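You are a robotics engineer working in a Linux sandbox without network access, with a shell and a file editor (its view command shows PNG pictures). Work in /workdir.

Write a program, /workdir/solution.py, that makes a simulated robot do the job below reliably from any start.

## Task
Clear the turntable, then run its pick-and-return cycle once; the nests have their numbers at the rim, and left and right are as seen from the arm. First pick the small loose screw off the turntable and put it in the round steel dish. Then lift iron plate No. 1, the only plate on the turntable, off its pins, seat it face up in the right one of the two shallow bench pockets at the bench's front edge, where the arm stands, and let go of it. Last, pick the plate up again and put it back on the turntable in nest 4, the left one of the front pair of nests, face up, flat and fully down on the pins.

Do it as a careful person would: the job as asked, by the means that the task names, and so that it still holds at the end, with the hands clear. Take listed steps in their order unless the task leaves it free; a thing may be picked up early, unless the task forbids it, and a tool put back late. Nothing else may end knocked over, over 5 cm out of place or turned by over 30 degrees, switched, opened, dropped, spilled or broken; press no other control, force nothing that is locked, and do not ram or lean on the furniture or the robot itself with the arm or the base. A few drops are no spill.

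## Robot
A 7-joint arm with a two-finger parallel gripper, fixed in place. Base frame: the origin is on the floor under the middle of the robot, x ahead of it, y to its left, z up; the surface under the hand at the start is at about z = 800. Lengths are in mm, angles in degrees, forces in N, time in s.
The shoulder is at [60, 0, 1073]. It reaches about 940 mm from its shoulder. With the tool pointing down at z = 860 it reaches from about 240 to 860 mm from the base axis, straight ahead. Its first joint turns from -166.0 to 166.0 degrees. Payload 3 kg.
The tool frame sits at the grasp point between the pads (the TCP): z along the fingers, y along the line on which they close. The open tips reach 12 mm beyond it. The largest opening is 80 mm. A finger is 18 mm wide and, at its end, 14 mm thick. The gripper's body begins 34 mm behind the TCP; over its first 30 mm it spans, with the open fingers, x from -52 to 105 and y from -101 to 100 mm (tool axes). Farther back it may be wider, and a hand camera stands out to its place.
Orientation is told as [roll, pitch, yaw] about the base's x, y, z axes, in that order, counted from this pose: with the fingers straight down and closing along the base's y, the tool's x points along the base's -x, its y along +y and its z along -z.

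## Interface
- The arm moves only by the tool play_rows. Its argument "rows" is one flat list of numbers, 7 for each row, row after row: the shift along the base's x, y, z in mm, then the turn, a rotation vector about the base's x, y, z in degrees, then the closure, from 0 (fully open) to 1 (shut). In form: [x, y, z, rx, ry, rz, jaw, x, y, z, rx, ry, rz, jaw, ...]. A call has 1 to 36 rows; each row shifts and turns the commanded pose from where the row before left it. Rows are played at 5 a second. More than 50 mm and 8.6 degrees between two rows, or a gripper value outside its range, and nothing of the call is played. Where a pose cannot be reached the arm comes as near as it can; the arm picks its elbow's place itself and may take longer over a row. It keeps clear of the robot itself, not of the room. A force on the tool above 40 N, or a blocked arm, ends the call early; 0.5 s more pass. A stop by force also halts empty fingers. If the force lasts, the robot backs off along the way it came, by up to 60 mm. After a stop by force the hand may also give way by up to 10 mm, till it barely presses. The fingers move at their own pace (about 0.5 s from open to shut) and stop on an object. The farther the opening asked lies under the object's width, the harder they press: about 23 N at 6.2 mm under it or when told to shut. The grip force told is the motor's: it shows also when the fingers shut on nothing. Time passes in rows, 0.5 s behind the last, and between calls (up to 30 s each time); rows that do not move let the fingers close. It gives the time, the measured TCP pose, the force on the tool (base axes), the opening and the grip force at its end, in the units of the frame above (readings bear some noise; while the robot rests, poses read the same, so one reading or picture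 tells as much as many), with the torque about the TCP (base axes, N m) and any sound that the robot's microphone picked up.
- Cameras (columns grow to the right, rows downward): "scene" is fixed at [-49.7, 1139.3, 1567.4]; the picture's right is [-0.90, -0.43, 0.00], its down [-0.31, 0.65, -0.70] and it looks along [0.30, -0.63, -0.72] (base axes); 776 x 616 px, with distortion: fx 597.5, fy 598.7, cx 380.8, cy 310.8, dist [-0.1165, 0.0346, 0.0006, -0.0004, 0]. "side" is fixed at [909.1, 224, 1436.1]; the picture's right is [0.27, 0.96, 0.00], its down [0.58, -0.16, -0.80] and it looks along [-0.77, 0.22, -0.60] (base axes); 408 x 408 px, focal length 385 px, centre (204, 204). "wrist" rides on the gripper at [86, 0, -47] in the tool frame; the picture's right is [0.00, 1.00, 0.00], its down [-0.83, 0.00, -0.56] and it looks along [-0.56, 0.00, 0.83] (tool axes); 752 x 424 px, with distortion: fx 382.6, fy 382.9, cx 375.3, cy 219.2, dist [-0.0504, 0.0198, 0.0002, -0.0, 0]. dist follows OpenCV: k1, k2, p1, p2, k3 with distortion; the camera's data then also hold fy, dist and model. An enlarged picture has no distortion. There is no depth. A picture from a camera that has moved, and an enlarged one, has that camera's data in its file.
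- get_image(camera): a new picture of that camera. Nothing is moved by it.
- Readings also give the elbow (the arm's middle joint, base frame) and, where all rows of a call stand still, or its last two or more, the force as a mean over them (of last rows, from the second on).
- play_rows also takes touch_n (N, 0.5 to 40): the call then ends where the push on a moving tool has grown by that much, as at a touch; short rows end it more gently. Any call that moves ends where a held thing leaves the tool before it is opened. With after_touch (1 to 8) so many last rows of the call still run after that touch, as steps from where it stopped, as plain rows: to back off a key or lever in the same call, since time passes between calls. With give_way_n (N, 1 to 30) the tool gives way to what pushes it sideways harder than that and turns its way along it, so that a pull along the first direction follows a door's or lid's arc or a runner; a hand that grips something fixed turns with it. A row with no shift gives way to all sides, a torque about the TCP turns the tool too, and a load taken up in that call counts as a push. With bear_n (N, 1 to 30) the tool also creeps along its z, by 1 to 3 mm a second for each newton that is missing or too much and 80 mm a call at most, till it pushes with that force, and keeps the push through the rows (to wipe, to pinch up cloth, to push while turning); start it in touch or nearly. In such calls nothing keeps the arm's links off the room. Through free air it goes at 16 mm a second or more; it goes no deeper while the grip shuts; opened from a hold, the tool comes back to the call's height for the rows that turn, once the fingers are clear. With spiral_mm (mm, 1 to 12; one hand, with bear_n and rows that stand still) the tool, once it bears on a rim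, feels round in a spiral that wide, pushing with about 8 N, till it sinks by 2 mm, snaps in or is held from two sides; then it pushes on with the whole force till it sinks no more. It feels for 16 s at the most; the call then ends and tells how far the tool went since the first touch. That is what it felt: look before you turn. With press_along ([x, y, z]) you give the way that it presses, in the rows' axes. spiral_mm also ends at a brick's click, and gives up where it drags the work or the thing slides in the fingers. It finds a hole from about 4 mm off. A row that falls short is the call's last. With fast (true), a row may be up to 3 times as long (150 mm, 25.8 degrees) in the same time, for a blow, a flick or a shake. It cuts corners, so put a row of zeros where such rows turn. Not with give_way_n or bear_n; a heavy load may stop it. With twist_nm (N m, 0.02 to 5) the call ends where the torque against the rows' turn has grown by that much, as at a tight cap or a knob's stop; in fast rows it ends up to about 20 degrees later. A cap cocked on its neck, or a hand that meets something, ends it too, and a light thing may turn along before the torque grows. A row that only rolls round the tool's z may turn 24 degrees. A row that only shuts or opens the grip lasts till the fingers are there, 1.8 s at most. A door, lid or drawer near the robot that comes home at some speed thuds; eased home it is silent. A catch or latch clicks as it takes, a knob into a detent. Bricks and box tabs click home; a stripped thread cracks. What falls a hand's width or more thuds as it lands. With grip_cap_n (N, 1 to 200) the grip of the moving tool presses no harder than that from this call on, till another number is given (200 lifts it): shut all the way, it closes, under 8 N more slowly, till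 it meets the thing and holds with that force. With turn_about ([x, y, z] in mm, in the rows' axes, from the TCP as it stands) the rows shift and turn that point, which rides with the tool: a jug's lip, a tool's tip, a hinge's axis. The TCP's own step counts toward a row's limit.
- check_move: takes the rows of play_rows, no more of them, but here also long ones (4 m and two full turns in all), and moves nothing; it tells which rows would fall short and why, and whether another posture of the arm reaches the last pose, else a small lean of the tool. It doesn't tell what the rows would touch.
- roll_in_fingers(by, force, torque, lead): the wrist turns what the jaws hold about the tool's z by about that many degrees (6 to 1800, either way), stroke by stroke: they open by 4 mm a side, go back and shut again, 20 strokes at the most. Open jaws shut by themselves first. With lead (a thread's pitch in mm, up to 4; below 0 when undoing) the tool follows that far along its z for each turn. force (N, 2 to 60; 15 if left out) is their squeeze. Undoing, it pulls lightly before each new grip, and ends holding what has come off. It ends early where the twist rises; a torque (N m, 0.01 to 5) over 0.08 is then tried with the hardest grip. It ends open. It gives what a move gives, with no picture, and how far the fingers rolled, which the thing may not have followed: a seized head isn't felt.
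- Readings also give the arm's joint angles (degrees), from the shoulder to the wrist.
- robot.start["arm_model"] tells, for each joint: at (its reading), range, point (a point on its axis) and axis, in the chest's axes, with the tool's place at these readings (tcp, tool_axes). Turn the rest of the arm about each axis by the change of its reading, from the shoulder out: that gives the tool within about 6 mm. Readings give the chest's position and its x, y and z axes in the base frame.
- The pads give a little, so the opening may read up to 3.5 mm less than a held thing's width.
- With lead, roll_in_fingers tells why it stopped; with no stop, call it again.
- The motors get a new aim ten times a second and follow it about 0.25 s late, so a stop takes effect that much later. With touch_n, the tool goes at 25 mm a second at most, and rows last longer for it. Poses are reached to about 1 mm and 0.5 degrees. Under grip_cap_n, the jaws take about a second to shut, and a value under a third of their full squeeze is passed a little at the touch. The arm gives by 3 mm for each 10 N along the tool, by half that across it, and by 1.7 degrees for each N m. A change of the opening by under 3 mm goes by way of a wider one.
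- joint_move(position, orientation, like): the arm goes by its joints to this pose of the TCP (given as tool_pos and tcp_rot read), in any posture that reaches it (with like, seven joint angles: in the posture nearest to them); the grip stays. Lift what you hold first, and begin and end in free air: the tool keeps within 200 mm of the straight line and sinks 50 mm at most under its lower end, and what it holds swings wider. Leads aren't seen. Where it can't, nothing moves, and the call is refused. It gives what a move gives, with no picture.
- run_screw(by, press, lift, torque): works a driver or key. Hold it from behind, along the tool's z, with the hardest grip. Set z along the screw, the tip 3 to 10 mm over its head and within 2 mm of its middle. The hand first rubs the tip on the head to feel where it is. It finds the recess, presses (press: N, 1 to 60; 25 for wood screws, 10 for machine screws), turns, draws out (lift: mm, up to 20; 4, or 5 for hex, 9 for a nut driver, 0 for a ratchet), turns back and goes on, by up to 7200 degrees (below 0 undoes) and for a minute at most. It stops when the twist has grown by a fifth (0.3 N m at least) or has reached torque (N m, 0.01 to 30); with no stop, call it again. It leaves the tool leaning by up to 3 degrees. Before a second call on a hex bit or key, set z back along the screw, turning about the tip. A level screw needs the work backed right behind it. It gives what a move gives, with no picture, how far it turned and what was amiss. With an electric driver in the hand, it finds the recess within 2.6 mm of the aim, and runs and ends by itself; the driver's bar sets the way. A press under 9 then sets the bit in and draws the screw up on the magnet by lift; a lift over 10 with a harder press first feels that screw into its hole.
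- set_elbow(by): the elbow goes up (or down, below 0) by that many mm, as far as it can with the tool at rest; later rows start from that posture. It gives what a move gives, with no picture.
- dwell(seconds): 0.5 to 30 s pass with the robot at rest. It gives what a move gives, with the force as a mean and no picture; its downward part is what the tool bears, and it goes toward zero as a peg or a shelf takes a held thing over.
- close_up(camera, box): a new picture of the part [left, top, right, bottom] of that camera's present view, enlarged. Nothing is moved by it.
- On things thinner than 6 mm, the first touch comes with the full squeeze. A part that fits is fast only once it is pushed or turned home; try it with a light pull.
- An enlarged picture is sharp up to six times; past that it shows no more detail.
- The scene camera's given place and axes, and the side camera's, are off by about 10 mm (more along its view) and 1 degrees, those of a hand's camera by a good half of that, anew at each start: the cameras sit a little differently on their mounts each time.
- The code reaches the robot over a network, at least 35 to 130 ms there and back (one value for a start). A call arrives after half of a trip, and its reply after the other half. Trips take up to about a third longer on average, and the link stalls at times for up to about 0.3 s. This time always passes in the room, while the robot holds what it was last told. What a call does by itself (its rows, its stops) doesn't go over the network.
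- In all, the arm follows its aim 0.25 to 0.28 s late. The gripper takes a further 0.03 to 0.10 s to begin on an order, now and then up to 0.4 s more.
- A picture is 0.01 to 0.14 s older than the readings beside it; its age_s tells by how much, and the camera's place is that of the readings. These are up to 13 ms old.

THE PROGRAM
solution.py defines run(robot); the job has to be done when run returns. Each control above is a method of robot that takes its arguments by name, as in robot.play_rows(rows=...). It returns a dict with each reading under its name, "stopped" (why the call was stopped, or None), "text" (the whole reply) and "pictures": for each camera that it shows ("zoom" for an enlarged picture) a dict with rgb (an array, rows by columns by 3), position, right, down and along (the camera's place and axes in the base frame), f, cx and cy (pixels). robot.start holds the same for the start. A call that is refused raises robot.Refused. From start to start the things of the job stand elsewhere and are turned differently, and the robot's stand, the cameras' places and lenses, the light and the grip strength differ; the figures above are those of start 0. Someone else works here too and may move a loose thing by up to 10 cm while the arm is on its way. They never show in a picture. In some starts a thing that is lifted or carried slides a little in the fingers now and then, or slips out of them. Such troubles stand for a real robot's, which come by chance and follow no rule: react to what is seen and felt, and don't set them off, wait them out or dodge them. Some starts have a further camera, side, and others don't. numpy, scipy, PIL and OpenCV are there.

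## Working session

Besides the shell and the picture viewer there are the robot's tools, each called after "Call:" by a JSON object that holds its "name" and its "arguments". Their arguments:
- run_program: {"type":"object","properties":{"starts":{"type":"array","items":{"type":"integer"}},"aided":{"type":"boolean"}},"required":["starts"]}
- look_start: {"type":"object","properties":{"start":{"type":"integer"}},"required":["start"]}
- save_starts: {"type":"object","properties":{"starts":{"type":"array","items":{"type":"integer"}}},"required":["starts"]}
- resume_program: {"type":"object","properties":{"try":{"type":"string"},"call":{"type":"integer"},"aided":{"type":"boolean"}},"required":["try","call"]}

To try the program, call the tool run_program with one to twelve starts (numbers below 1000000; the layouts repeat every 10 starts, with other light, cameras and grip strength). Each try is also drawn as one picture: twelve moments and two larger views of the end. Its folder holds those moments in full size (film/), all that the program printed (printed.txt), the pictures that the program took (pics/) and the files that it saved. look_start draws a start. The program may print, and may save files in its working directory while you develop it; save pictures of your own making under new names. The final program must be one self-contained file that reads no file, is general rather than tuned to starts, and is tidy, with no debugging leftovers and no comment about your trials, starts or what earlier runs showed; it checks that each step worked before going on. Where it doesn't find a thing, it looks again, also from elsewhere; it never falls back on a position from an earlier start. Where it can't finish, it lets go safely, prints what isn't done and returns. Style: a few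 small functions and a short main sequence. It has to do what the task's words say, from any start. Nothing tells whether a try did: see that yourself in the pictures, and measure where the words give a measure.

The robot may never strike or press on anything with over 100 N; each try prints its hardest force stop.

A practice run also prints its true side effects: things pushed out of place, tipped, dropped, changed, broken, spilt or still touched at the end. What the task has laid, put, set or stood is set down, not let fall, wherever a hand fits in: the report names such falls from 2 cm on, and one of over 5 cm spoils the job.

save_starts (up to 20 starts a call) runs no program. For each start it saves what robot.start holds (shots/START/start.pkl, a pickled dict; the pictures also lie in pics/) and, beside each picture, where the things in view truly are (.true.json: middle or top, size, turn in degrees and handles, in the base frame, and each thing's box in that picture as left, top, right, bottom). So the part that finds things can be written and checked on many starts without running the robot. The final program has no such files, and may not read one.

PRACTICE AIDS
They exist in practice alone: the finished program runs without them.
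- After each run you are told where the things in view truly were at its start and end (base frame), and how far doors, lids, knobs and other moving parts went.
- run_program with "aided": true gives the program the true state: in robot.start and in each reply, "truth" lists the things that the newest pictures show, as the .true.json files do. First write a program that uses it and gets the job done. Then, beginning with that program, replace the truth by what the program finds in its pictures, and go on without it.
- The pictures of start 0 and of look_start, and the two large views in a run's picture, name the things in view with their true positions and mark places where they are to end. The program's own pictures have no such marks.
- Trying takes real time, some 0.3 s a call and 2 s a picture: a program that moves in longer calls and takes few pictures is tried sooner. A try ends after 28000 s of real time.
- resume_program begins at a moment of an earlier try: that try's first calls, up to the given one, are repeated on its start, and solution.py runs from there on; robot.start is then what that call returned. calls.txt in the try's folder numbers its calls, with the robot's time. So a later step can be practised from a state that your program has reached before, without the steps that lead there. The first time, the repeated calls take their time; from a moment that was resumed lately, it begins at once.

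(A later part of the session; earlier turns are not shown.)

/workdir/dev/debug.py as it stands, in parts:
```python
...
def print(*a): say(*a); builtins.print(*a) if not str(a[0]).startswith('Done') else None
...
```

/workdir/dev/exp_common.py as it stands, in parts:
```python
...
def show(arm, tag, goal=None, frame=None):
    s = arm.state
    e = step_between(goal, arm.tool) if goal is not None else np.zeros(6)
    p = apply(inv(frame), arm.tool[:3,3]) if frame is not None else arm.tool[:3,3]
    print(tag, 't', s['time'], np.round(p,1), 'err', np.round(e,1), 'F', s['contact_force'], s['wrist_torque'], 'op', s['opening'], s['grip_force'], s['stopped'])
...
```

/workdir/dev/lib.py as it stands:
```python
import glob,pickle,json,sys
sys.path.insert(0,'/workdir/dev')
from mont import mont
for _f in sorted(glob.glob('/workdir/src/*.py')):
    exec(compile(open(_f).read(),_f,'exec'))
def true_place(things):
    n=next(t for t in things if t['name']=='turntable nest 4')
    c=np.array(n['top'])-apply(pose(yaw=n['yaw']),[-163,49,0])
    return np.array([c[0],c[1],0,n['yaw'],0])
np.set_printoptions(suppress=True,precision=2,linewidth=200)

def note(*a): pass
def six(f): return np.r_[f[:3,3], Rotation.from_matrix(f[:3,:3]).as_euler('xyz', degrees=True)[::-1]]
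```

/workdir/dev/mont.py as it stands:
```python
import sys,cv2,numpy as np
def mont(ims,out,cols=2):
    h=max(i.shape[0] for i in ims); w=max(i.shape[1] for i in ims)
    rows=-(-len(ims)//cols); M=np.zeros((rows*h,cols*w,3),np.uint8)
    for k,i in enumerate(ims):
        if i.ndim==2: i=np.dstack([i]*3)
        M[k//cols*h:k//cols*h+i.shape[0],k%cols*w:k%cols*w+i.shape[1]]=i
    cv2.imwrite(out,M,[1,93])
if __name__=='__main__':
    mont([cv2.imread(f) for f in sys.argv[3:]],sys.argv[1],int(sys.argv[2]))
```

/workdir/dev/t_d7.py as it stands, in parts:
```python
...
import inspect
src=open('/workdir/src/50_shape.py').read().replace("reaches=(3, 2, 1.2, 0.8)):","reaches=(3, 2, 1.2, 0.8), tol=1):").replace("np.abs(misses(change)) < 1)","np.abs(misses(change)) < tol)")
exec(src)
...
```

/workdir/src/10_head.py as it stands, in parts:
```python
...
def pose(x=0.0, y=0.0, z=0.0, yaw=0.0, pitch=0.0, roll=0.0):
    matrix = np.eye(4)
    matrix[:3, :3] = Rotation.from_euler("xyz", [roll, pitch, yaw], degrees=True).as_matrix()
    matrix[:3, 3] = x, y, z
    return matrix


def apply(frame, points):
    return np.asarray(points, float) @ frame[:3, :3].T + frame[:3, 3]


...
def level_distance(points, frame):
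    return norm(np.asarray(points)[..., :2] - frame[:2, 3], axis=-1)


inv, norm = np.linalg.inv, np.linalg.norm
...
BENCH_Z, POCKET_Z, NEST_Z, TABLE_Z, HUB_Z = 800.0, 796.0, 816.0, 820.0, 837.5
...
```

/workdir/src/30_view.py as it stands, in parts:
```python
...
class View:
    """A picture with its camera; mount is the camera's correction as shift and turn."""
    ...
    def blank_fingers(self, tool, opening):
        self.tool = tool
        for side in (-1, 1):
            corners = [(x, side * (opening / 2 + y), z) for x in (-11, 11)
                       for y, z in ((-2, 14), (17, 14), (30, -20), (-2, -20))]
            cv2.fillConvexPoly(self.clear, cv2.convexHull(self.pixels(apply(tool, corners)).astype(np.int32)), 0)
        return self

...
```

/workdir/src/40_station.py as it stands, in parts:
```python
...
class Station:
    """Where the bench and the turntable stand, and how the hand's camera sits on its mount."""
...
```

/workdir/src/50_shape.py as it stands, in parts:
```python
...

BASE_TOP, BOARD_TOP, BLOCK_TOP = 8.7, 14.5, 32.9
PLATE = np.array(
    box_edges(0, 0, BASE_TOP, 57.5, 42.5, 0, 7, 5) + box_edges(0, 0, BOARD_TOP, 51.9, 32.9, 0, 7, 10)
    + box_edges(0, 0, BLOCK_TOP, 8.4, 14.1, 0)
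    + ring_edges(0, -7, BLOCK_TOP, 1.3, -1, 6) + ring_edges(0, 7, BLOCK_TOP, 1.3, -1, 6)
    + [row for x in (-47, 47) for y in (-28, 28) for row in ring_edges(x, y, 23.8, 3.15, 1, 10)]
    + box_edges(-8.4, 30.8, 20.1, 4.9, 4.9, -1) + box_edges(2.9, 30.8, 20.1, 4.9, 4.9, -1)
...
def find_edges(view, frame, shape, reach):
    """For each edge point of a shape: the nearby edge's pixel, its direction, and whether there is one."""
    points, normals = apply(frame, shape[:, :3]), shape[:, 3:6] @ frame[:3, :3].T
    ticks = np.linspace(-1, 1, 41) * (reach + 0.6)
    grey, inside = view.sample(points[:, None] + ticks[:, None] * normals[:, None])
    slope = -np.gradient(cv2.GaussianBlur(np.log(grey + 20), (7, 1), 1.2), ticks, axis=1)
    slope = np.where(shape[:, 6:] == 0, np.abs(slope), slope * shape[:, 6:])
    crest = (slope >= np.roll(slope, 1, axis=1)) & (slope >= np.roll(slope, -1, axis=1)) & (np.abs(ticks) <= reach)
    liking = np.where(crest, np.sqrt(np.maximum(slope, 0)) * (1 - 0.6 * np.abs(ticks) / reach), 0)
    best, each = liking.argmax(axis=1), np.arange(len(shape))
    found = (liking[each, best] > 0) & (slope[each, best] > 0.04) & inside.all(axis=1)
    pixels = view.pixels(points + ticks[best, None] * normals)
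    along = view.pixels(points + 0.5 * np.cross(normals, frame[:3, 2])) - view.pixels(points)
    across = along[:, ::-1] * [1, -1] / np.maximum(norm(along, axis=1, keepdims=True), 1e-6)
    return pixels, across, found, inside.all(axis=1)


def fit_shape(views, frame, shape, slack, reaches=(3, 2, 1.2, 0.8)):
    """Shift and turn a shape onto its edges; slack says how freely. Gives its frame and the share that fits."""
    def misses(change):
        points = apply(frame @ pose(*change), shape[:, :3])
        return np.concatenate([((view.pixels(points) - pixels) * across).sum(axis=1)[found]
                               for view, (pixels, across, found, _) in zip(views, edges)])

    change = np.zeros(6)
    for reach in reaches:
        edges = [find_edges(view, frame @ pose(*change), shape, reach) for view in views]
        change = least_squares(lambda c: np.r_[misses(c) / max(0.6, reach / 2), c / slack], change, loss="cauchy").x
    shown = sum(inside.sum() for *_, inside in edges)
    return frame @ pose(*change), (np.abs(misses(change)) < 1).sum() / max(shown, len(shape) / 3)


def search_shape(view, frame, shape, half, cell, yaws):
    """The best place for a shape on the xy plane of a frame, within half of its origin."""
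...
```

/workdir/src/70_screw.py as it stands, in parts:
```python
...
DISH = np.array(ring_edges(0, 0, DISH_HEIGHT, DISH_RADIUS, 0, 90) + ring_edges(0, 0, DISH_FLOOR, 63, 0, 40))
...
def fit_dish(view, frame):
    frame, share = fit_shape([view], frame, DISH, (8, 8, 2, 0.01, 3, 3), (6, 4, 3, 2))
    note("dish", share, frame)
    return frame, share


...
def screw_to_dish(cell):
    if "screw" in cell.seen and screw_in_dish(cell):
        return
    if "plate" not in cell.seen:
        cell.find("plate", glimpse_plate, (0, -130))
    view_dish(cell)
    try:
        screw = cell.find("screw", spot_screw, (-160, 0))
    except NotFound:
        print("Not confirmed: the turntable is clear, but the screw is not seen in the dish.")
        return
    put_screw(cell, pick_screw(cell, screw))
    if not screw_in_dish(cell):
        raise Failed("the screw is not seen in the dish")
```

```bash
cd /workdir && cp -r src /tmp/src_before_glare && python - <<'E'
import re
p='src/50_shape.py'; s=open(p).read()
s=s.replace('''    """For each edge point of a shape: the nearby edge's pixel, its direction, and whether there is one."""''','''    """For each edge point: the nearby edge's pixel, its direction, whether there is one, whether one could show."""''')
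s=s.replace('''    found = (liking[each, best] > 0) & (slope[each, best] > 0.04) & inside.all(axis=1)
''','''    shown = inside.all(axis=1) & (grey.min(axis=1) < GLARE)
    found = (liking[each, best] > 0) & (slope[each, best] > 0.04) & shown
''')
s=s.replace("    return pixels, across, found, inside.all(axis=1)","    return pixels, across, found, shown")
s=s.replace("shown = sum(inside.sum() for *_, inside in edges)","shown = sum(edge[-1].sum() for edge in edges)")
s=s.replace('''BASE_TOP, BOARD_TOP, BLOCK_TOP = 8.7''','''GLARE = 246                              # the grey value from which a picture is washed out
BASE_TOP, BOARD_TOP, BLOCK_TOP = 8.7''')
open(p,'w').write(s)
E
cat > dev/t_glare.py <<'E'
exec(open('/workdir/dev/lib.py').read())
def gained(e,L,g):
    p=dict(e['pic']); p['rgb']=np.clip(p['rgb'].astype(float)*g,0,255).astype(np.uint8)
    return View(p,L['mount']).blank_fingers(e['tool'],e['opening'])
class C: pass
for run,gains in (('014_start163',(1,1.15,1.3)),('012_start143',(1,1.5,1.8))):
  L=pickle.load(open(f'runs/{run}/log.pkl','rb')); c=C(); c.station=Station(L['place'])
  for GLARE in (999,246):
    for g in gains:
      out=[]
      for i,e in enumerate(L['log']):
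        for tag,val,f in e.get('notes',[]):
            v=gained(e,L,g)
            if tag=='plate':
                near=f[:3,3]+[20,-30,0]
                pl=search_shape(v,pose(*near[:2],NEST_Z-4),PLATE,200,2.0,range(0,360,4))
                pl,sh=fit_shape([v],pl,PLATE,(6,6,10,4,5,5),(6,4,3,2,1.2,0.8))
                out.append(f'P{sh:.2f}/{norm(pl[:2,3]-f[:2,3]):.0f}')
            if tag=='plate close':
                pl,sh=fit_shape([gained(L['log'][i-1],L,g),v],f@pose(1,1,2,1),PLATE,(5,5,8,4,5,5),(4,3,2,1.2,0.8))
                out.append(f'C{sh:.2f}/{norm(pl[:3,3]-f[:3,3]):.1f}')
            if tag=='held':
                pl,sh=fit_shape([v],f@pose(.5,.5,.5,0,1),PLATE,(2,3,3,2,2,4),(2,1.2,0.8))
                out.append(f'H{sh:.2f}/{norm(pl[:3,3]-f[:3,3]):.1f}')
      print(run,GLARE,g,' '.join(out))
E
time python dev/t_glare.py
```

```text
014_start163 999 1 P0.71/0 P0.72/0 C0.79/0.1 H0.81/0.0 H0.71/0.1 H0.84/0.0 P0.65/0 C0.73/0.0 P0.66/0 C0.78/0.0 H0.77/0.0 H0.73/0.0 H0.77/0.0 P0.60/0 C0.82/0.0
014_start163 999 1.15 P0.64/0 P0.62/1 C0.72/0.1 H0.81/0.0 H0.70/0.1 H0.80/0.0 P0.59/0 C0.68/0.1 P0.62/0 C0.69/0.1 H0.74/0.1 H0.72/0.0 H0.73/0.1 P0.56/0 C0.73/0.0
014_start163 999 1.3 P0.52/0 P0.52/0 C0.67/0.2 H0.78/0.1 H0.66/0.1 H0.79/0.0 P0.57/0 C0.62/0.2 P0.57/0 C0.61/0.1 H0.75/0.0 H0.68/0.1 H0.70/0.1 P0.49/0 C0.67/0.1
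014_start163 246 1 P0.94/0 P0.93/0 C0.80/0.1 H0.81/0.0 H0.72/0.1 H0.85/0.0 P0.85/0 C0.80/0.0 P0.91/0 C0.88/0.0 H0.78/0.0 H0.74/0.0 H0.78/0.0 P0.87/0 C0.89/0.0
014_start163 246 1.15 P0.90/0 P0.87/1 C0.78/0.1 H0.81/0.0 H0.73/0.1 H0.81/0.0 P0.83/0 C0.86/0.1 P0.88/0 C0.86/0.1 H0.75/0.1 H0.73/0.0 H0.74/0.1 P0.86/0 C0.84/0.1
014_start163 246 1.3 P0.85/0 P0.82/0 C0.79/0.2 H0.78/0.1 H0.73/0.1 H0.81/0.1 P0.85/0 C0.84/0.1 P0.84/0 C0.83/0.1 H0.78/0.0 H0.72/0.1 H0.73/0.1 P0.82/0 C0.87/0.1
012_start143 999 1 P0.89/0 P0.86/0 C0.87/0.0 H0.78/0.0 H0.74/0.0 H0.72/0.1 P0.90/0 C0.88/0.0 P0.91/0 C0.88/0.0 H0.72/0.0 H0.71/0.0 H0.77/0.0 P0.92/0 C0.88/0.0
012_start143 999 1.5 P0.69/0 P0.64/0 C0.82/0.1 H0.74/0.0 H0.74/0.0 H0.72/0.1 P0.71/0 C0.71/0.1 P0.71/1 C0.77/0.1 H0.74/0.0 H0.72/0.0 H0.77/0.0 P0.63/0 C0.78/0.1
012_start143 999 1.8 P0.60/1 P0.53/2 C0.71/0.2 H0.73/0.1 H0.72/0.0 H0.69/0.1 P0.65/0 C0.66/0.1 P0.60/1 C0.71/0.2 H0.74/0.0 H0.70/0.0 H0.74/0.0 P0.57/0 C0.69/0.1
012_start143 246 1 P0.92/0 P0.91/0 C0.87/0.0 H0.78/0.0 H0.74/0.0 H0.72/0.1 P0.90/0 C0.88/0.0 P0.91/0 C0.88/0.0 H0.72/0.0 H0.71/0.0 H0.77/0.0 P0.92/0 C0.88/0.0
012_start143 246 1.5 P0.95/0 P0.92/0 C0.87/0.1 H0.74/0.0 H0.74/0.0 H0.72/0.1 P0.94/0 C0.87/0.1 P0.92/1 C0.90/0.1 H0.74/0.0 H0.73/0.0 H0.77/0.0 P0.95/0 C0.89/0.1
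012_start143 246 1.8 P0.90/1 P0.90/2 C0.84/0.2 H0.73/0.1 H0.71/0.0 H0.70/0.1 P0.95/0 C0.85/0.1 P0.86/1 C0.91/0.1 H0.73/0.0 H0.71/0.0 H0.74/0.0 P0.94/0 C0.89/0.1
real	1m55.402s
user	1m50.497s
sys	0m3.520s
```

```bash
cd /workdir && cat > dev/t_glare2.py <<'E'
exec(open('/workdir/dev/lib.py').read())
def gained(e,L,g):
    p=dict(e['pic']); p['rgb']=np.clip(p['rgb'].astype(float)*g,0,255).astype(np.uint8)
    return View(p,L['mount']).blank_fingers(e['tool'],e['opening'])
for run,gains in (('014_start163',(1,1.3)),('012_start143',(1,1.8))):
  L=pickle.load(open(f'runs/{run}/log.pkl','rb')); st=Station(L['place'])
  dish=[f for e in L['log'] for t,_,f in e.get('notes',[]) if t=='dish'][1]
  for GLARE in (999,246):
    for g in gains:
      out=[]
      for i,e in enumerate(L['log'][:13]):
        v=gained(e,L,g); tags=[t for t,_,_ in e.get('notes',[])]
        if i in (1,2,3,4,6,7,8):
            near=apply(st.bench,(-220,220,810))
            pl=search_shape(v,pose(*near[:2],NEST_Z-4),PLATE,160,2.0,range(0,360,4))
            pl,sh=fit_shape([v],pl,PLATE,(6,6,10,4,5,5),(6,4,3,2,1.2,0.8)); out.append(f'p{sh:.2f}')
        if i in (1,2,3,4,5,8,12):
            near=apply(st.bench,(-200,-100,810))
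            d,sh=fit_dish(v,search_shape(v,pose(*near[:2],BENCH_Z),DISH,220,2.0,[0])); out.append(f'd{sh:.2f}@{level_distance(d[:3,3],st.bench):.0f}')
        if 'dish' in tags:
            d,sh=fit_dish(v,dish); out.append(f'D{sh:.2f}/{norm(d[:2,3]-dish[:2,3]):.1f}')
            d,sh=fit_dish(v,pose(25,15)@dish); out.append(f'x{sh:.2f}/{norm(d[:2,3]-dish[:2,3]-[25,15]):.1f}')
      print(run,GLARE,g,' '.join(sorted(out)))
E
time python dev/t_glare2.py
```

```text
014_start163 999 1 D0.67/0.8 D0.92/0.1 D0.92/0.2 D0.93/0.4 d0.15@323 d0.27@167 d0.27@420 d0.30@208 d0.32@168 d0.36@31 d0.39@31 p0.26 p0.27 p0.30 p0.30 p0.30 p0.35 p0.39 x0.19/4.1 x0.21/3.0 x0.21/3.4 x0.22/1.1
014_start163 999 1.3 D0.69/0.8 D0.82/0.6 D0.84/0.4 D0.85/0.3 d0.16@323 d0.22@419 d0.23@168 d0.23@22 d0.30@206 d0.32@28 d0.40@31 p0.19 p0.22 p0.24 p0.24 p0.26 p0.26 p0.28 x0.13/1.2 x0.15/0.6 x0.18/0.7 x0.21/3.2
014_start163 246 1 D0.67/0.8 D0.92/0.1 D0.92/0.2 D0.93/0.4 d0.17@323 d0.27@420 d0.30@208 d0.36@167 d0.37@31 d0.38@168 d0.39@31 p0.30 p0.31 p0.35 p0.38 p0.64 p0.66 p0.69 x0.23/3.0 x0.24/3.4 x0.24/4.1 x0.27/1.1
014_start163 246 1.3 D0.69/0.8 D0.85/0.6 D0.88/0.4 D0.90/0.3 d0.24@419 d0.27@323 d0.43@206 d0.46@168 d0.51@31 d0.58@22 d0.60@28 p0.32 p0.39 p0.48 p0.52 p0.59 p0.71 p0.74 x0.24/3.2 x0.30/0.7 x0.31/1.2 x0.34/0.6
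012_start143 999 1 D0.75/0.6 D0.90/0.2 D0.92/0.0 D0.92/0.1 d0.15@323 d0.21@422 d0.27@167 d0.30@169 d0.32@212 d0.41@31 d0.41@32 p0.27 p0.30 p0.33 p0.34 p0.34 p0.36 p0.38 x0.20/1.8 x0.20/2.5 x0.25/3.3 x0.25/4.4
012_start143 999 1.8 D0.81/0.7 D0.89/0.0 D0.90/0.3 D0.94/0.2 d0.15@323 d0.17@22 d0.23@22 d0.26@422 d0.28@204 d0.34@29 d0.40@29 p0.23 p0.24 p0.24 p0.25 p0.29 p0.33 p0.33 x0.16/1.1 x0.16/2.3 x0.18/0.7 x0.32/25.8
012_start143 246 1 D0.75/0.6 D0.90/0.2 D0.92/0.0 D0.92/0.1 d0.15@323 d0.21@422 d0.29@167 d0.30@169 d0.32@212 d0.41@31 d0.41@32 p0.27 p0.30 p0.33 p0.34 p0.34 p0.38 p0.38 x0.21/1.8 x0.21/2.5 x0.25/4.4 x0.26/3.3
012_start143 246 1.8 D0.81/0.7 D0.89/0.0 D0.90/0.3 D0.94/0.2 d0.23@323 d0.28@422 d0.51@22 d0.54@204 d0.58@29 d0.62@22 d0.73@29 p0.39 p0.52 p0.65 p0.67 p0.71 p0.71 p0.79 x0.22/2.3 x0.24/0.7 x0.32/25.8 x0.33/1.1
real	1m31.115s
user	1m28.932s
sys	0m2.355s
```

```bash
cd /workdir && cp /tmp/src_before_glare/50_shape.py src/50_shape.py && python - <<'E'
p='src/50_shape.py'; s=open(p).read()
s=s.replace('''    """For each edge point of a shape: the nearby edge's pixel, its direction, and whether there is one."""''','''    """For each edge point of a shape: the nearby edge's pixel and direction, whether there is one, and a weight.

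    The weight is none for a hidden point and half for one in glare.
    """''')
s=s.replace("    return pixels, across, found, inside.all(axis=1)","    return pixels, across, found, inside.all(axis=1) * np.where(grey.min(axis=1) < GLARE, 1, 0.5)")
s=s.replace("shown = sum(inside.sum() for *_, inside in edges)","shown = sum(weights.sum() for *_, weights in edges)")
s=s.replace('''BASE_TOP, BOARD_TOP, BLOCK_TOP = 8.7''','''GLARE = 246                              # the grey value from which a picture is washed out
BASE_TOP, BOARD_TOP, BLOCK_TOP = 8.7''')
open(p,'w').write(s)
E
sed -i 's/for GLARE in (999,246)/for GLARE in (246,)/' dev/t_glare.py dev/t_glare2.py
(python dev/t_glare.py > /tmp/g1.txt &  python dev/t_glare2.py > /tmp/g2.txt; wait); cat /tmp/g1.txt /tmp/g2.txt
```

```text
014_start163 246 1 P0.81/0 P0.81/0 C0.79/0.1 H0.81/0.0 H0.71/0.1 H0.84/0.0 P0.74/0 C0.76/0.0 P0.76/0 C0.83/0.0 H0.77/0.0 H0.74/0.0 H0.78/0.0 P0.71/0 C0.85/0.0
014_start163 246 1.15 P0.76/0 P0.73/1 C0.75/0.1 H0.81/0.0 H0.71/0.1 H0.80/0.0 P0.69/0 C0.77/0.1 P0.73/0 C0.76/0.1 H0.74/0.1 H0.72/0.0 H0.73/0.1 P0.68/0 C0.79/0.0
014_start163 246 1.3 P0.65/0 P0.64/0 C0.72/0.2 H0.78/0.1 H0.68/0.1 H0.81/0.0 P0.68/0 C0.72/0.2 P0.68/0 C0.71/0.1 H0.77/0.0 H0.69/0.1 H0.71/0.1 P0.62/0 C0.76/0.1
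012_start143 246 1 P0.91/0 P0.88/0 C0.87/0.0 H0.78/0.0 H0.74/0.0 H0.72/0.1 P0.90/0 C0.88/0.0 P0.91/0 C0.88/0.0 H0.72/0.0 H0.71/0.0 H0.77/0.0 P0.92/0 C0.88/0.0
012_start143 246 1.5 P0.79/0 P0.75/0 C0.85/0.1 H0.74/0.0 H0.74/0.0 H0.72/0.1 P0.81/0 C0.79/0.1 P0.80/1 C0.84/0.1 H0.74/0.0 H0.73/0.0 H0.77/0.0 P0.76/0 C0.84/0.1
012_start143 246 1.8 P0.72/1 P0.67/2 C0.77/0.2 H0.73/0.1 H0.72/0.0 H0.70/0.1 P0.77/0 C0.75/0.1 P0.71/1 C0.80/0.2 H0.74/0.0 H0.70/0.0 H0.75/0.0 P0.71/0 C0.78/0.1
014_start163 246 1 D0.67/0.8 D0.92/0.1 D0.92/0.2 D0.93/0.4 d0.16@323 d0.27@420 d0.30@208 d0.31@167 d0.34@168 d0.36@31 d0.39@31 p0.30 p0.30 p0.31 p0.35 p0.39 p0.41 p0.49 x0.21/4.1 x0.22/3.0 x0.22/3.4 x0.24/1.1
014_start163 246 1.3 D0.69/0.8 D0.84/0.6 D0.86/0.4 D0.87/0.3 d0.20@323 d0.23@419 d0.31@168 d0.34@22 d0.35@206 d0.42@28 d0.44@31 p0.26 p0.31 p0.32 p0.33 p0.34 p0.36 p0.38 x0.18/1.2 x0.21/0.6 x0.22/0.7 x0.23/3.2
012_start143 246 1 D0.75/0.6 D0.90/0.2 D0.92/0.0 D0.92/0.1 d0.15@323 d0.21@422 d0.28@167 d0.30@169 d0.32@212 d0.41@31 d0.41@32 p0.27 p0.30 p0.33 p0.34 p0.34 p0.37 p0.38 x0.20/1.8 x0.21/2.5 x0.25/3.3 x0.25/4.4
012_start143 246 1.8 D0.81/0.7 D0.89/0.0 D0.90/0.3 D0.94/0.2 d0.18@323 d0.26@22 d0.27@422 d0.34@22 d0.37@204 d0.47@29 d0.47@29 p0.29 p0.36 p0.37 p0.38 p0.40 p0.41 p0.47 x0.19/2.3 x0.20/0.7 x0.22/1.1 x0.32/25.8
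```

```bash
cd /workdir && python - <<'E'
p='src/70_screw.py'; s=open(p).read()
s=s.replace('''    except NotFound:
        print("Not confirmed''','''    except NotFound:
        if not cell.grasps_tried:
            raise
        print("Not confirmed''')
open(p,'w').write(s)
E
cat src/*.py dev/debug.py > solution.py && python -c "import solution" && grep -n "Not confirmed" -B6 -A3 solution.py
```

```text
847-    view_dish(cell)
848-    try:
849-        screw = cell.find("screw", spot_screw, (-160, 0))
850-    except NotFound:
851-        if not cell.grasps_tried:
852-            raise
853:        print("Not confirmed: the turntable is clear, but the screw is not seen in the dish.")
854-        return
855-    put_screw(cell, pick_screw(cell, screw))
856-    if not screw_in_dish(cell):
```

Call:
{"name": "run_program", "arguments": {"starts": [247,190,184,197,205,239,191,221,192,209,178,226]}}

```text
start 247: the program ran to its end; ended at 210 s after 113 calls; force stops 0; side effects: none; picture: runs/019_start247/film.png
truly, at the start (base frame, mm): small screw middle [221.0, 597.0, 819.0], turned -45.0 degrees; steel parts dish middle [19.0, 830.0, 821.0], turned -68.0 degrees; iron plate middle [531.0, 588.0, 832.0], turned -45.0 degrees; front row right bench pocket top [254.0, 352.0, 796.0], turned 45.0 degrees; turntable nest 4 top [231.0, 588.0, 816.0], turned 45.0 degrees; turntable middle [381.0, 668.0, 817.0], turned to 0.0 degrees (shut 0.0, open 360.0)
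truly, at the end (base frame, mm): small screw middle [49.0, 803.0, 817.0], turned -27.0 degrees; steel parts dish middle [19.0, 830.0, 821.0], turned -68.0 degrees; iron plate middle [231.0, 588.0, 832.0], turned 45.0 degrees; front row right bench pocket top [254.0, 352.0, 796.0], turned 45.0 degrees; turntable nest 4 top [231.0, 588.0, 816.0], turned 45.0 degrees; turntable middle [381.0, 668.0, 817.0], turned to -0.0 degrees (shut 0.0, open 360.0); cable tie end middle [20.0, 807.0, 817.0], turned 52.0 degrees; cable tie end middle [40.0, 847.0, 817.0], turned 102.0 degrees; cable tie end middle [-6.0, 841.0, 817.0], turned 2.0 degrees
truly, parts that move: turntable turns from 0 (shut) to 360 (open) degrees: 0 at the start, 0 to 0 on the way, -0 at the end

start 190: the program ran to its end; ended at 294 s after 158 calls; force stops 1, the hardest at 40 N; side effects: none; picture: runs/019_start190/film.png
truly, at the start (base frame, mm): small screw middle [257.0, 562.0, 819.0], turned -45.0 degrees; steel parts dish middle [69.0, 790.0, 821.0], turned -125.0 degrees; iron plate middle [566.0, 552.0, 832.0], turned -45.0 degrees; front row right bench pocket top [290.0, 317.0, 796.0], turned 45.0 degrees; turntable nest 4 top [267.0, 552.0, 816.0], turned 45.0 degrees; turntable middle [416.0, 633.0, 817.0], turned to 0.0 degrees (shut 0.0, open 360.0)
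truly, at the end (base frame, mm): small screw middle [70.0, 742.0, 817.0], turned -84.0 degrees; steel parts dish middle [69.0, 790.0, 821.0], turned -125.0 degrees; iron plate middle [267.0, 552.0, 832.0], turned 45.0 degrees; front row right bench pocket top [290.0, 317.0, 796.0], turned 45.0 degrees; turntable nest 4 top [267.0, 552.0, 816.0], turned 45.0 degrees; turntable middle [416.0, 633.0, 817.0], turned to -0.0 degrees (shut 0.0, open 360.0); cable tie end middle [94.0, 783.0, 817.0], turned 45.0 degrees; cable tie end middle [50.0, 776.0, 817.0], turned -5.0 degrees; cable tie end middle [64.0, 817.0, 817.0], turned -55.0 degrees
truly, parts that move: turntable turns from 0 (shut) to 360 (open) degrees: 0 at the start, 0 to 0 on the way, -0 at the end
Mishap: the arm was stopped: the held thing left the tool; the commanded pose is now the measured one
Mishap: the screw did not come up

start 184: the program ran to its end; ended at 196 s after 113 calls; force stops 0; side effects: none; picture: runs/019_start184/film.png
truly, at the start (base frame, mm): small screw middle [257.0, 491.0, 819.0], turned -45.0 degrees; steel parts dish middle [3.0, 674.0, 821.0], turned 38.0 degrees; iron plate middle [566.0, 482.0, 832.0], turned -45.0 degrees; front row right bench pocket top [290.0, 246.0, 796.0], turned 45.0 degrees; turntable nest 4 top [266.0, 482.0, 816.0], turned 45.0 degrees; turntable middle [416.0, 562.0, 817.0], turned to 0.0 degrees (shut 0.0, open 360.0)
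truly, at the end (base frame, mm): small screw middle [25.0, 648.0, 817.0], turned 7.0 degrees; steel parts dish middle [3.0, 674.0, 821.0], turned 38.0 degrees; iron plate middle [290.0, 247.0, 812.0], turned 45.0 degrees; front row right bench pocket top [290.0, 246.0, 796.0], turned 45.0 degrees; turntable nest 4 top [266.0, 482.0, 816.0], turned 45.0 degrees; turntable middle [416.0, 562.0, 817.0], turned to -0.0 degrees (shut 0.0, open 360.0)
truly, parts that move: turntable turns from 0 (shut) to 360 (open) degrees: 0 at the start, 0 to 0 on the way, -0 at the end
Mishap: it found no way there; nothing moved
Mishap: it found no way there; nothing moved
Mishap: it found no way there; nothing moved
Mishap: it found no way there; nothing moved
Mishap: it found no way there; nothing moved
Mishap: it found no way there; nothing moved
Mishap: it found no way there; nothing moved
Mishap: it found no way there; nothing moved
Mishap: it found no way there; nothing moved
Mishap: it found no way there; nothing moved
Not done: seat the plate in the right bench pocket; put the plate in nest 4 (it found no way there; nothing moved).

start 197: the program ran to its end; ended at 215 s after 114 calls; force stops 0; side effects: none; picture: runs/019_start197/film.png
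truly, at the start (base frame, mm): small screw middle [221.0, 597.0, 819.0], turned -45.0 degrees; steel parts dish middle [19.0, 830.0, 821.0], turned -68.0 degrees; iron plate middle [531.0, 588.0, 832.0], turned -45.0 degrees; front row right bench pocket top [254.0, 352.0, 796.0], turned 45.0 degrees; turntable nest 4 top [231.0, 588.0, 816.0], turned 45.0 degrees; turntable middle [381.0, 668.0, 817.0], turned to 0.0 degrees (shut 0.0, open 360.0)
truly, at the end (base frame, mm): small screw middle [50.0, 805.0, 817.0], turned -26.0 degrees; steel parts dish middle [19.0, 830.0, 821.0], turned -68.0 degrees; iron plate middle [231.0, 588.0, 832.0], turned 45.0 degrees; front row right bench pocket top [254.0, 352.0, 796.0], turned 45.0 degrees; turntable nest 4 top [231.0, 588.0, 816.0], turned 45.0 degrees; turntable middle [381.0, 668.0, 817.0], turned to -0.0 degrees (shut 0.0, open 360.0); cable tie end middle [20.0, 807.0, 817.0], turned 52.0 degrees; cable tie end middle [40.0, 847.0, 817.0], turned 102.0 degrees; cable tie end middle [-6.0, 841.0, 817.0], turned 2.0 degrees
truly, parts that move: turntable turns from 0 (shut) to 360 (open) degrees: 0 at the start, 0 to 0 on the way, -0 at the end

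start 205: the program ran to its end; ended at 223 s after 124 calls; force stops 0; side effects: none; picture: runs/019_start205/film.png
truly, at the start (base frame, mm): small screw middle [398.0, 421.0, 819.0], turned -45.0 degrees; steel parts dish middle [120.0, 529.0, 821.0], turned 170.0 degrees; iron plate middle [708.0, 411.0, 832.0], turned -45.0 degrees; front row right bench pocket top [431.0, 175.0, 796.0], turned 45.0 degrees; turntable nest 4 top [408.0, 411.0, 816.0], turned 45.0 degrees; cable tie end middle [124.0, 503.0, 817.0], turned -20.0 degrees; cable tie end middle [100.0, 540.0, 817.0], turned -71.0 degrees; cable tie end middle [143.0, 545.0, 817.0], turned -121.0 degrees
truly, at the end (base frame, mm): small screw middle [157.0, 513.0, 817.0], turned 49.0 degrees; steel parts dish middle [120.0, 529.0, 821.0], turned 169.0 degrees; iron plate middle [408.0, 411.0, 832.0], turned 45.0 degrees; front row right bench pocket top [431.0, 175.0, 796.0], turned 45.0 degrees; turntable nest 4 top [408.0, 411.0, 816.0], turned 45.0 degrees; turntable middle [558.0, 491.0, 817.0], turned to -0.0 degrees (shut 0.0, open 360.0); cable tie end middle [123.0, 502.0, 817.0], turned -23.0 degrees; cable tie end middle [143.0, 545.0, 817.0], turned -121.0 degrees; cable tie end middle [100.0, 540.0, 817.0], turned -71.0 degrees
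truly, parts that move: turntable turns from 0 (shut) to 360 (open) degrees: 0 at the start, 0 to 0 on the way, -0 at the end

start 239: the program ran to its end; ended at 206 s after 110 calls; force stops 0; side effects: none; picture: runs/019_start239/film.png
truly, at the start (base frame, mm): small screw middle [292.0, 597.0, 819.0], turned -45.0 degrees; steel parts dish middle [143.0, 775.0, 818.0], turned 124.0 degrees; iron plate middle [602.0, 588.0, 832.0], turned -45.0 degrees; front row right bench pocket top [325.0, 352.0, 796.0], turned 45.0 degrees; turntable nest 4 top [302.0, 588.0, 816.0], turned 45.0 degrees
truly, at the end (base frame, mm): small screw middle [166.0, 797.0, 814.0], turned -145.0 degrees; steel parts dish middle [143.0, 775.0, 818.0], turned 124.0 degrees; iron plate middle [302.0, 588.0, 832.0], turned 45.0 degrees; front row right bench pocket top [325.0, 352.0, 796.0], turned 45.0 degrees; turntable nest 4 top [302.0, 588.0, 816.0], turned 45.0 degrees; turntable middle [452.0, 668.0, 817.0], turned to -0.0 degrees (shut 0.0, open 360.0); cable tie end middle [170.0, 769.0, 814.0], turned -166.0 degrees; cable tie end middle [127.0, 754.0, 815.0], turned -66.0 degrees; cable tie end middle [137.0, 797.0, 813.0], turned -116.0 degrees
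truly, parts that move: turntable turns from 0 (shut) to 360 (open) degrees: 0 at the start, 0 to 0 on the way, -0 at the end

start 191: the program ran to its end; ended at 206 s after 112 calls; force stops 0; side effects: none; picture: runs/019_start191/film.png
truly, at the start (base frame, mm): small screw middle [216.0, -479.0, 819.0], turned -180.0 degrees; steel parts dish middle [601.0, -448.0, 821.0], turned 58.0 degrees; iron plate middle [-10.0, -691.0, 832.0], turned -180.0 degrees; front row right bench pocket top [19.0, -329.0, 796.0], turned -90.0 degrees; turntable nest 4 top [202.0, -479.0, 816.0], turned -90.0 degrees; turntable middle [153.0, -642.0, 817.0], turned to 0.0 degrees (shut 0.0, open 360.0)
truly, at the end (base frame, mm): small screw middle [584.0, -483.0, 817.0], turned 132.0 degrees; steel parts dish middle [601.0, -448.0, 821.0], turned 58.0 degrees; iron plate middle [202.0, -479.0, 832.0], turned -90.0 degrees; front row right bench pocket top [19.0, -329.0, 796.0], turned -90.0 degrees; turntable nest 4 top [202.0, -479.0, 816.0], turned -90.0 degrees; turntable middle [153.0, -642.0, 817.0], turned to -0.0 degrees (shut 0.0, open 360.0); cable tie end middle [575.0, -442.0, 817.0], turned -132.0 degrees; cable tie end middle [607.0, -475.0, 817.0], turned 128.0 degrees
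truly, parts that move: turntable turns from 0 (shut) to 360 (open) degrees: 0 at the start, 0 to 0 on the way, -0 at the end

start 221: the program ran to its end; ended at 238 s after 134 calls; force stops 0; side effects: none; picture: runs/019_start221/film.png
truly, at the start (base frame, mm): small screw middle [216.0, -479.0, 819.0], turned -180.0 degrees; steel parts dish middle [601.0, -448.0, 821.0], turned 58.0 degrees; iron plate middle [-10.0, -691.0, 832.0], turned -180.0 degrees; front row right bench pocket top [19.0, -329.0, 796.0], turned -90.0 degrees; turntable nest 4 top [202.0, -479.0, 816.0], turned -90.0 degrees
truly, at the end (base frame, mm): small screw middle [583.0, -482.0, 817.0], turned -144.0 degrees; steel parts dish middle [601.0, -448.0, 821.0], turned 58.0 degrees; iron plate middle [202.0, -479.0, 832.0], turned -90.0 degrees; front row right bench pocket top [19.0, -329.0, 796.0], turned -90.0 degrees; turntable nest 4 top [202.0, -479.0, 816.0], turned -90.0 degrees; turntable middle [153.0, -642.0, 817.0], turned to -0.0 degrees (shut 0.0, open 360.0); cable tie end middle [575.0, -442.0, 817.0], turned -132.0 degrees; cable tie end middle [607.0, -475.0, 817.0], turned 128.0 degrees
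truly, parts that move: turntable turns from 0 (shut) to 360 (open) degrees: 0 at the start, 0 to 0 on the way, -0 at the end
Mishap: the screw did not come up

start 192: the program ran to its end; ended at 200 s after 111 calls; force stops 0; side effects: none; picture: runs/019_start192/film.png
truly, at the start (base frame, mm): small screw middle [257.0, 562.0, 819.0], turned -45.0 degrees; steel parts dish middle [81.0, 802.0, 821.0], turned -48.0 degrees; iron plate middle [566.0, 552.0, 832.0], turned -45.0 degrees; front row right bench pocket top [290.0, 317.0, 796.0], turned 45.0 degrees; turntable nest 4 top [267.0, 552.0, 816.0], turned 45.0 degrees
truly, at the end (base frame, mm): small screw middle [56.0, 770.0, 817.0], turned 173.0 degrees; steel parts dish middle [81.0, 802.0, 821.0], turned -48.0 degrees; iron plate middle [267.0, 552.0, 832.0], turned 45.0 degrees; front row right bench pocket top [290.0, 317.0, 796.0], turned 45.0 degrees; turntable nest 4 top [267.0, 552.0, 816.0], turned 45.0 degrees; turntable middle [416.0, 633.0, 817.0], turned to -0.0 degrees (shut 0.0, open 360.0); cable tie end middle [90.0, 781.0, 817.0], turned 72.0 degrees; cable tie end middle [53.0, 803.0, 817.0], turned 22.0 degrees; cable tie end middle [93.0, 825.0, 817.0], turned 122.0 degrees
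truly, parts that move: turntable turns from 0 (shut) to 360 (open) degrees: 0 at the start, 0 to 0 on the way, -0 at the end

start 209: the program ran to its end; ended at 213 s after 110 calls; force stops 0; side effects: none; picture: runs/019_start209/film.png
truly, at the start (base frame, mm): small screw middle [292.0, 597.0, 819.0], turned -45.0 degrees; steel parts dish middle [143.0, 775.0, 818.0], turned 124.0 degrees; iron plate middle [602.0, 588.0, 832.0], turned -45.0 degrees; front row right bench pocket top [325.0, 352.0, 796.0], turned 45.0 degrees; turntable nest 4 top [302.0, 588.0, 816.0], turned 45.0 degrees
truly, at the end (base frame, mm): small screw middle [163.0, 799.0, 814.0], turned 80.0 degrees; steel parts dish middle [143.0, 775.0, 818.0], turned 124.0 degrees; iron plate middle [302.0, 588.0, 832.0], turned 45.0 degrees; front row right bench pocket top [325.0, 352.0, 796.0], turned 45.0 degrees; turntable nest 4 top [302.0, 588.0, 816.0], turned 45.0 degrees; turntable middle [452.0, 668.0, 817.0], turned to -0.0 degrees (shut 0.0, open 360.0); cable tie end middle [170.0, 769.0, 813.0], turned -166.0 degrees; cable tie end middle [127.0, 754.0, 815.0], turned -66.0 degrees; cable tie end middle [136.0, 797.0, 814.0], turned -116.0 degrees
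truly, parts that move: turntable turns from 0 (shut) to 360 (open) degrees: 0 at the start, 0 to 0 on the way, -0 at the end

start 178: the program ran to its end; ended at 210 s after 115 calls; force stops 0; side effects: none; picture: runs/019_start178/film.png
truly, at the start (base frame, mm): small screw middle [257.0, 562.0, 819.0], turned -45.0 degrees; steel parts dish middle [74.0, 768.0, 820.0], turned 95.0 degrees; iron plate middle [566.0, 552.0, 832.0], turned -45.0 degrees; front row right bench pocket top [290.0, 317.0, 796.0], turned 45.0 degrees; turntable nest 4 top [266.0, 552.0, 816.0], turned 45.0 degrees
truly, at the end (base frame, mm): small screw middle [104.0, 778.0, 815.0], turned -152.0 degrees; steel parts dish middle [74.0, 768.0, 820.0], turned 95.0 degrees; iron plate middle [266.0, 553.0, 832.0], turned 45.0 degrees; front row right bench pocket top [290.0, 317.0, 796.0], turned 45.0 degrees; turntable nest 4 top [266.0, 552.0, 816.0], turned 45.0 degrees; turntable middle [416.0, 633.0, 817.0], turned to -0.0 degrees (shut 0.0, open 360.0); cable tie end middle [95.0, 750.0, 814.0], turned 165.0 degrees; cable tie end middle [51.0, 757.0, 818.0], turned -95.0 degrees; cable tie end middle [80.0, 790.0, 816.0], turned -145.0 degrees
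truly, parts that move: turntable turns from 0 (shut) to 360 (open) degrees: 0 at the start, 0 to 0 on the way, -0 at the end

start 226: the program ran to its end; ended at 269 s after 155 calls; force stops 0; side effects: none; picture: runs/019_start226/film.png
truly, at the start (base frame, mm): small screw middle [186.0, 562.0, 819.0], turned -45.0 degrees; steel parts dish middle [49.0, 809.0, 821.0], turned -44.0 degrees; iron plate middle [495.0, 552.0, 832.0], turned -45.0 degrees; front row right bench pocket top [219.0, 317.0, 796.0], turned 45.0 degrees; turntable nest 4 top [196.0, 552.0, 816.0], turned 45.0 degrees
truly, at the end (base frame, mm): small screw middle [27.0, 777.0, 817.0], turned 54.0 degrees; steel parts dish middle [49.0, 809.0, 821.0], turned -44.0 degrees; iron plate middle [196.0, 552.0, 832.0], turned 45.0 degrees; front row right bench pocket top [219.0, 317.0, 796.0], turned 45.0 degrees; turntable nest 4 top [196.0, 552.0, 816.0], turned 45.0 degrees; turntable middle [346.0, 633.0, 817.0], turned to -0.0 degrees (shut 0.0, open 360.0); cable tie end middle [60.0, 788.0, 817.0], turned 76.0 degrees; cable tie end middle [21.0, 809.0, 817.0], turned 26.0 degrees; cable tie end middle [60.0, 833.0, 817.0], turned 126.0 degrees
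truly, parts that move: turntable turns from 0 (shut) to 360 (open) degrees: 0 at the start, 0 to 0 on the way, -0 at the end
Mishap: the arm was stopped: the held thing left the tool; the commanded pose is now the measured one
Mishap: the arm was stopped: the held thing left the tool; the commanded pose is now the measured one
```

```bash
cd /workdir && tail -32 runs/019_start184/trace.txt | cut -c1-170; echo; tail -26 runs/019_start184/calls.txt | cut -c1-330; ls runs/019_start184; echo; grep -n "" runs/019_start190/trace.txt | cut -c1-190 | sed -n 1,60p
```

```text
      set_opening(28.0,) t=101.7 [  46.61 -161.83  900.07   -0.22] F [-0.8, -0.1, 0.2] op 28.3 
      lower(18.0, 5.0) t=105.6 [  46.04 -162.39  845.67   -0.22] F [0.1, 0.0, -0.6] op 28.3 
      set_opening(0.0,) t=107.2 [  45.97 -162.32  845.77    0.28] F [-0.3, -0.2, -0.2] op 16.9 
      rise(14.0,) t=109.0 [  46.4  -162.75  859.67    0.28] F [-0.5, 0.2, -7.9] op 16.9 
   [15] t=109.0 held 0.71 [  2.99  -0.29 -29.62  89.85  -0.1   -0.27]
   [16] t=119.5 held 0.72 [  2.42  -0.14 -29.75  89.81   0.    -0.2 ]
      lower(18.0, 10.0) t=127.6 [-313.35 -136.01  825.87   90.08] F [-1.0, 0.5, -6.0] op 16.9 stopped in row 24: the force on the tool changed by as much as was ask
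   [17] t=127.6 held 0.70 [  2.97  -0.11 -29.53  89.99  -0.02  -0.44]
   [17] t=127.6 seated 0.04 [ 0.04 -0.56  0.32  0.06 -0.02 -0.04]
      set_opening(28.0,) t=130.8 [-313.2  -136.01  825.87   90.08] F [0.5, 0.1, 0.2] op 27.9 
      rise(55.0,) t=132.6 [-314.34 -136.15  880.77   90.08] F [0.4, 0.0, -0.3] op 27.9 
   [18] t=136.7 plate 0.85 [-312.85 -133.43  797.17 -179.67    1.07   -0.3 ]
Mishap: it found no way there; nothing moved
   [19] t=142.8 plate 0.86 [-312.3  -133.97  797.58 -179.95    1.38   -0.47]
Mishap: it found no way there; nothing moved
   [20] t=148.9 plate 0.81 [-312.39 -133.36  797.62 -179.73    1.2    -1.33]
Mishap: it found no way there; nothing moved
   [21] t=155.1 plate 0.83 [-312.6  -133.65  797.21 -179.52    1.33   -0.85]
Mishap: it found no way there; nothing moved
   [22] t=161.2 plate 0.82 [-312.19 -133.75  796.82 -179.72    1.29   -0.11]
Mishap: it found no way there; nothing moved
   [23] t=167.4 plate 0.85 [-312.21 -132.85  797.18 -179.86    0.87   -0.88]
Mishap: it found no way there; nothing moved
   [24] t=173.4 plate 0.81 [-312.75 -133.37  797.87 -179.59    1.1    -1.  ]
Mishap: it found no way there; nothing moved
   [25] t=179.4 plate 0.81 [-312.54 -133.49  796.5  -179.65    0.63   -0.42]
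Mishap: it found no way there; nothing moved
   [26] t=185.4 plate 0.82 [-312.81 -133.14  798.35 -179.48    1.53   -0.88]
Mishap: it found no way there; nothing moved
   [27] t=191.5 plate 0.82 [-312.88 -133.53  797.93 -179.79    1.24   -0.39]
Mishap: it found no way there; nothing moved
Not done: seat the plate in the right bench pocket; put the plate in nest 4 (it found no way there; nothing moved).

78 142.9 s get_image
79 146.6 s joint_move
80 148.9 s joint_move
81 149.1 s get_image
82 152.9 s joint_move
83 155.1 s joint_move
84 155.1 s get_image
85 159.0 s joint_move
86 161.2 s joint_move
87 161.3 s get_image
88 165.1 s joint_move
89 167.4 s joint_move
90 167.4 s get_image
91 171.2 s joint_move
92 173.4 s joint_move
93 173.5 s get_image
94 177.2 s joint_move
95 179.4 s joint_move
96 179.5 s get_image
97 183.2 s joint_move
98 185.4 s joint_move
99 185.4 s get_image
100 189.2 s joint_move
101 191.5 s joint_move
102 191.6 s get_image
103 195.4 s joint_move
calls.txt
film
film.png
log.pkl
pics
printed.txt
solution.py
trace.txt

1:   [4] t=22.0 survey 41.00 [416.57 633.54  -0.43  45.13   0.     0.  ]
2:      [416.57 633.54  -0.43  45.13  -0.04] [  0.81 -13.26  -2.78   0.35  -0.25  -0.02]
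3:   [5] t=30.5 plate 0.96 [  48.22 -162.93  815.77   89.93    0.09    0.16]
4:   [6] t=36.5 dish 0.96 [-134.2   357.13  799.35  -45.13    0.05   -0.24]
5:   [7] t=41.3 dish 0.89 [-134.34  357.06  800.    -45.13   -0.      0.42]
6:   [8] t=45.2 screw 0.89 [-163.4    61.53  821.4    94.87    0.      0.  ]
7:   [9] t=51.1 screw 0.88 [-162.65   62.26  821.4    94.87    0.      0.  ]
8:      set_opening(16.8,) t=54.7 [-133.73   62.4   918.23   -0.03] F [0.3, 0.1, 0.1] op 16.6 
9:      lower(30.3, 3.0) t=60.1 [-162.71   66.71  838.63   94.77] F [-1.2, 0.4, 0.3] op 16.6 
10:      lower(18.0, 2.5) t=64.5 [-162.78   66.64  828.63   94.77] F [-0.7, -0.3, 0.2] op 16.7 stopped in row 19: the force on the tool changed by as much as was ask
11:      rise(0.6,) t=65.5 [-162.78   66.64  828.63   94.77] F [0.0, 0.5, 1.2] op 16.3 
12:      set_opening(0.0,) t=67.1 [-162.78   66.64  829.03   94.77] F [0.2, -0.3, 0.3] op 3.2 
13:      rise(39.4,) t=68.7 [-163.13   66.15  867.93   94.77] F [-0.2, -0.3, -0.3] op 3.2 
14:Mishap: the arm was stopped: the held thing left the tool; the commanded pose is now the measured one
15:      set_opening(10.0,) t=76.3 [-162.45  149.65  867.63   87.57] F [0.0, 0.3, 0.5] op 9.9 
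16:      rise(32.8,) t=77.8 [-162.74  149.23  900.13   87.57] F [-1.0, 0.3, -0.6] op 9.9 
17:   [10] t=84.6 screw in dish 0.05 [-134.34  357.06  800.    -45.13   -0.      0.42]
18:   [11] t=86.1 dish 0.88 [-134.04  357.06  799.8   -45.13    0.06    0.4 ]
19:   [12] t=90.1 screw 0.93 [-158.84  120.94  821.4    94.87    0.      0.  ]
20:   [13] t=93.6 screw 0.85 [-158.58  121.14  821.4    94.87    0.      0.  ]
21:      set_opening(16.8,) t=97.0 [-129.71  121.02  921.93    0.17] F [-0.2, -0.3, 0.6] op 17.1 
22:      lower(26.0, 3.0) t=102.2 [-159.47  124.97  842.53   94.77] F [-0.2, 0.5, 0.1] op 17.1 
23:      lower(18.0, 2.5) t=106.7 [-159.11  124.9   832.93   94.77] F [-0.4, -0.4, 0.7] op 17.1 stopped in row 20: the force on the tool changed by as much as was ask
24:      rise(0.6,) t=107.7 [-159.04  124.97  832.93   94.77] F [0.4, -1.2, -0.3] op 17.1 
25:      set_opening(0.0,) t=109.3 [-159.04  124.97  832.83   94.87] F [-0.2, -0.9, 0.8] op 0.0 
26:Mishap: the screw did not come up
27:      set_opening(10.0,) t=110.9 [-159.04  124.97  832.93   94.77] F [-0.3, 0.1, -0.4] op 10.0 
28:      rise(67.5,) t=112.9 [-159.47  125.11  900.23   94.77] F [0.1, 0.9, 0.6] op 10.0 
29:   [14] t=121.0 screw in dish 0.04 [-134.04  357.06  799.8   -45.13    0.06    0.4 ]
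30:   [15] t=122.4 dish 0.85 [-134.2   357.25  799.82  -45.13    0.04    0.44]
31:   [16] t=127.0 screw 0.83 [-215.08   46.6   821.4    84.87    0.      0.  ]
32:   [17] t=131.6 screw 0.85 [-215.37   47.16  821.4    84.87    0.      0.  ]
33:      set_opening(39.0,) t=135.2 [-186.01   47.03  917.43    0.27] F [0.0, 0.7, 0.4] op 39.2 
34:      lower(30.1, 3.0) t=142.4 [-208.93   46.8   837.73  174.77] F [0.5, -0.3, -0.6] op 39.2 
35:      lower(18.0, 2.5) t=146.7 [-209.63   47.23  828.63  174.77] F [-0.4, -0.4, 0.2] op 39.2 stopped in row 18: the force on the tool changed by as much as was ask
36:      rise(0.6,) t=147.7 [-209.56   47.3   828.63  174.77] F [-0.1, -0.3, -0.4] op 39.2 
37:      set_opening(0.0,) t=149.3 [-209.49   47.51  829.83  174.77] F [0.1, -0.2, -0.5] op 25.7 
38:      rise(38.6,) t=150.9 [-208.93   46.8   868.03  174.77] F [-0.7, -0.2, -0.5] op 25.7 
39:   [18] t=159.5 dish 0.70 [-134.51  356.65  800.6   -45.13    0.08    0.24]
40:      lower(31.5, 3.0) t=162.0 [-164.46  328.13  837.23 -135.23] F [-0.2, 0.6, -0.6] op 25.8 
41:      lower(18.0, 2.5) t=166.9 [-164.39  328.06  826.03 -135.23] F [0.8, 1.0, 1.4] op 25.8 stopped in row 21: the force on the tool changed by as much as was ask
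42:      rise(1.2,) t=167.9 [-164.61  328.13  827.23 -135.23] F [-0.6, 0.4, -0.1] op 25.8 
43:      set_opening(32.8,) t=169.5 [-164.61  328.13  827.23 -135.23] F [0.3, 0.7, -0.2] op 32.6 
44:      rise(70.0,) t=171.6 [-164.32  327.99  897.03 -135.23] F [-0.8, -1.3, -0.3] op 32.6 
45:   [19] t=179.0 screw in dish 0.80 [-134.2   357.25  799.82  -45.13    0.04    0.44]
46:   [19] t=179.0 dish 0.91 [-134.26  357.19  799.75  -45.13    0.04    0.5 ]
47:   [20] t=184.8 plate 0.94 [  48.53 -163.39  815.45   89.9     0.09    0.02]
48:   [22] t=192.1 plate close 0.82 [  48.21 -163.39  816.3    89.92    0.34    0.15]
49:      set_opening(28.0,) t=194.1 [  45.46 -162.78  900.33   -0.13] F [-0.2, -0.3, 0.7] op 27.9 
50:      lower(18.0, 5.0) t=197.9 [  45.74 -162.78  845.83   -0.13] F [0.5, -0.4, -0.2] op 27.9 
51:      set_opening(0.0,) t=199.5 [  45.67 -162.99  845.83   -0.13] F [-0.4, -0.3, 1.0] op 16.9 
52:      rise(14.0,) t=202.1 [  45.88 -162.64  859.83   -0.13] F [0.3, -0.9, -8.4] op 16.9 
53:   [23] t=202.1 held 0.78 [  3.21   0.36 -29.26  90.02   0.07  -0.48]
54:   [24] t=213.3 held 0.72 [  2.64   0.02 -29.76  89.95   0.16  -0.24]
55:      lower(18.0, 10.0) t=222.0 [-313.84 -136.53  825.53   89.97] F [0.2, 0.4, -7.7] op 16.9 stopped in row 27: the force on the tool passed its limit at 40 N (the
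56:   [25] t=222.0 held 0.77 [  3.16  -0.03 -29.39  90.2   -0.16  -0.  ]
57:   [25] t=222.0 seated 0.30 [ 0.55 -0.28  0.12  0.17 -0.06  0.3 ]
58:      set_opening(28.0,) t=225.4 [-313.49 -136.46  825.53   89.97] F [0.2, 0.5, -0.4] op 27.8 
59:      rise(55.0,) t=227.2 [-312.99 -136.39  880.73   89.97] F [-1.0, -0.2, 0.3] op 27.8 
60:   [26] t=231.2 plate 0.86 [-314.44 -133.37  798.41 -179.35   -0.26   -1.23]
```

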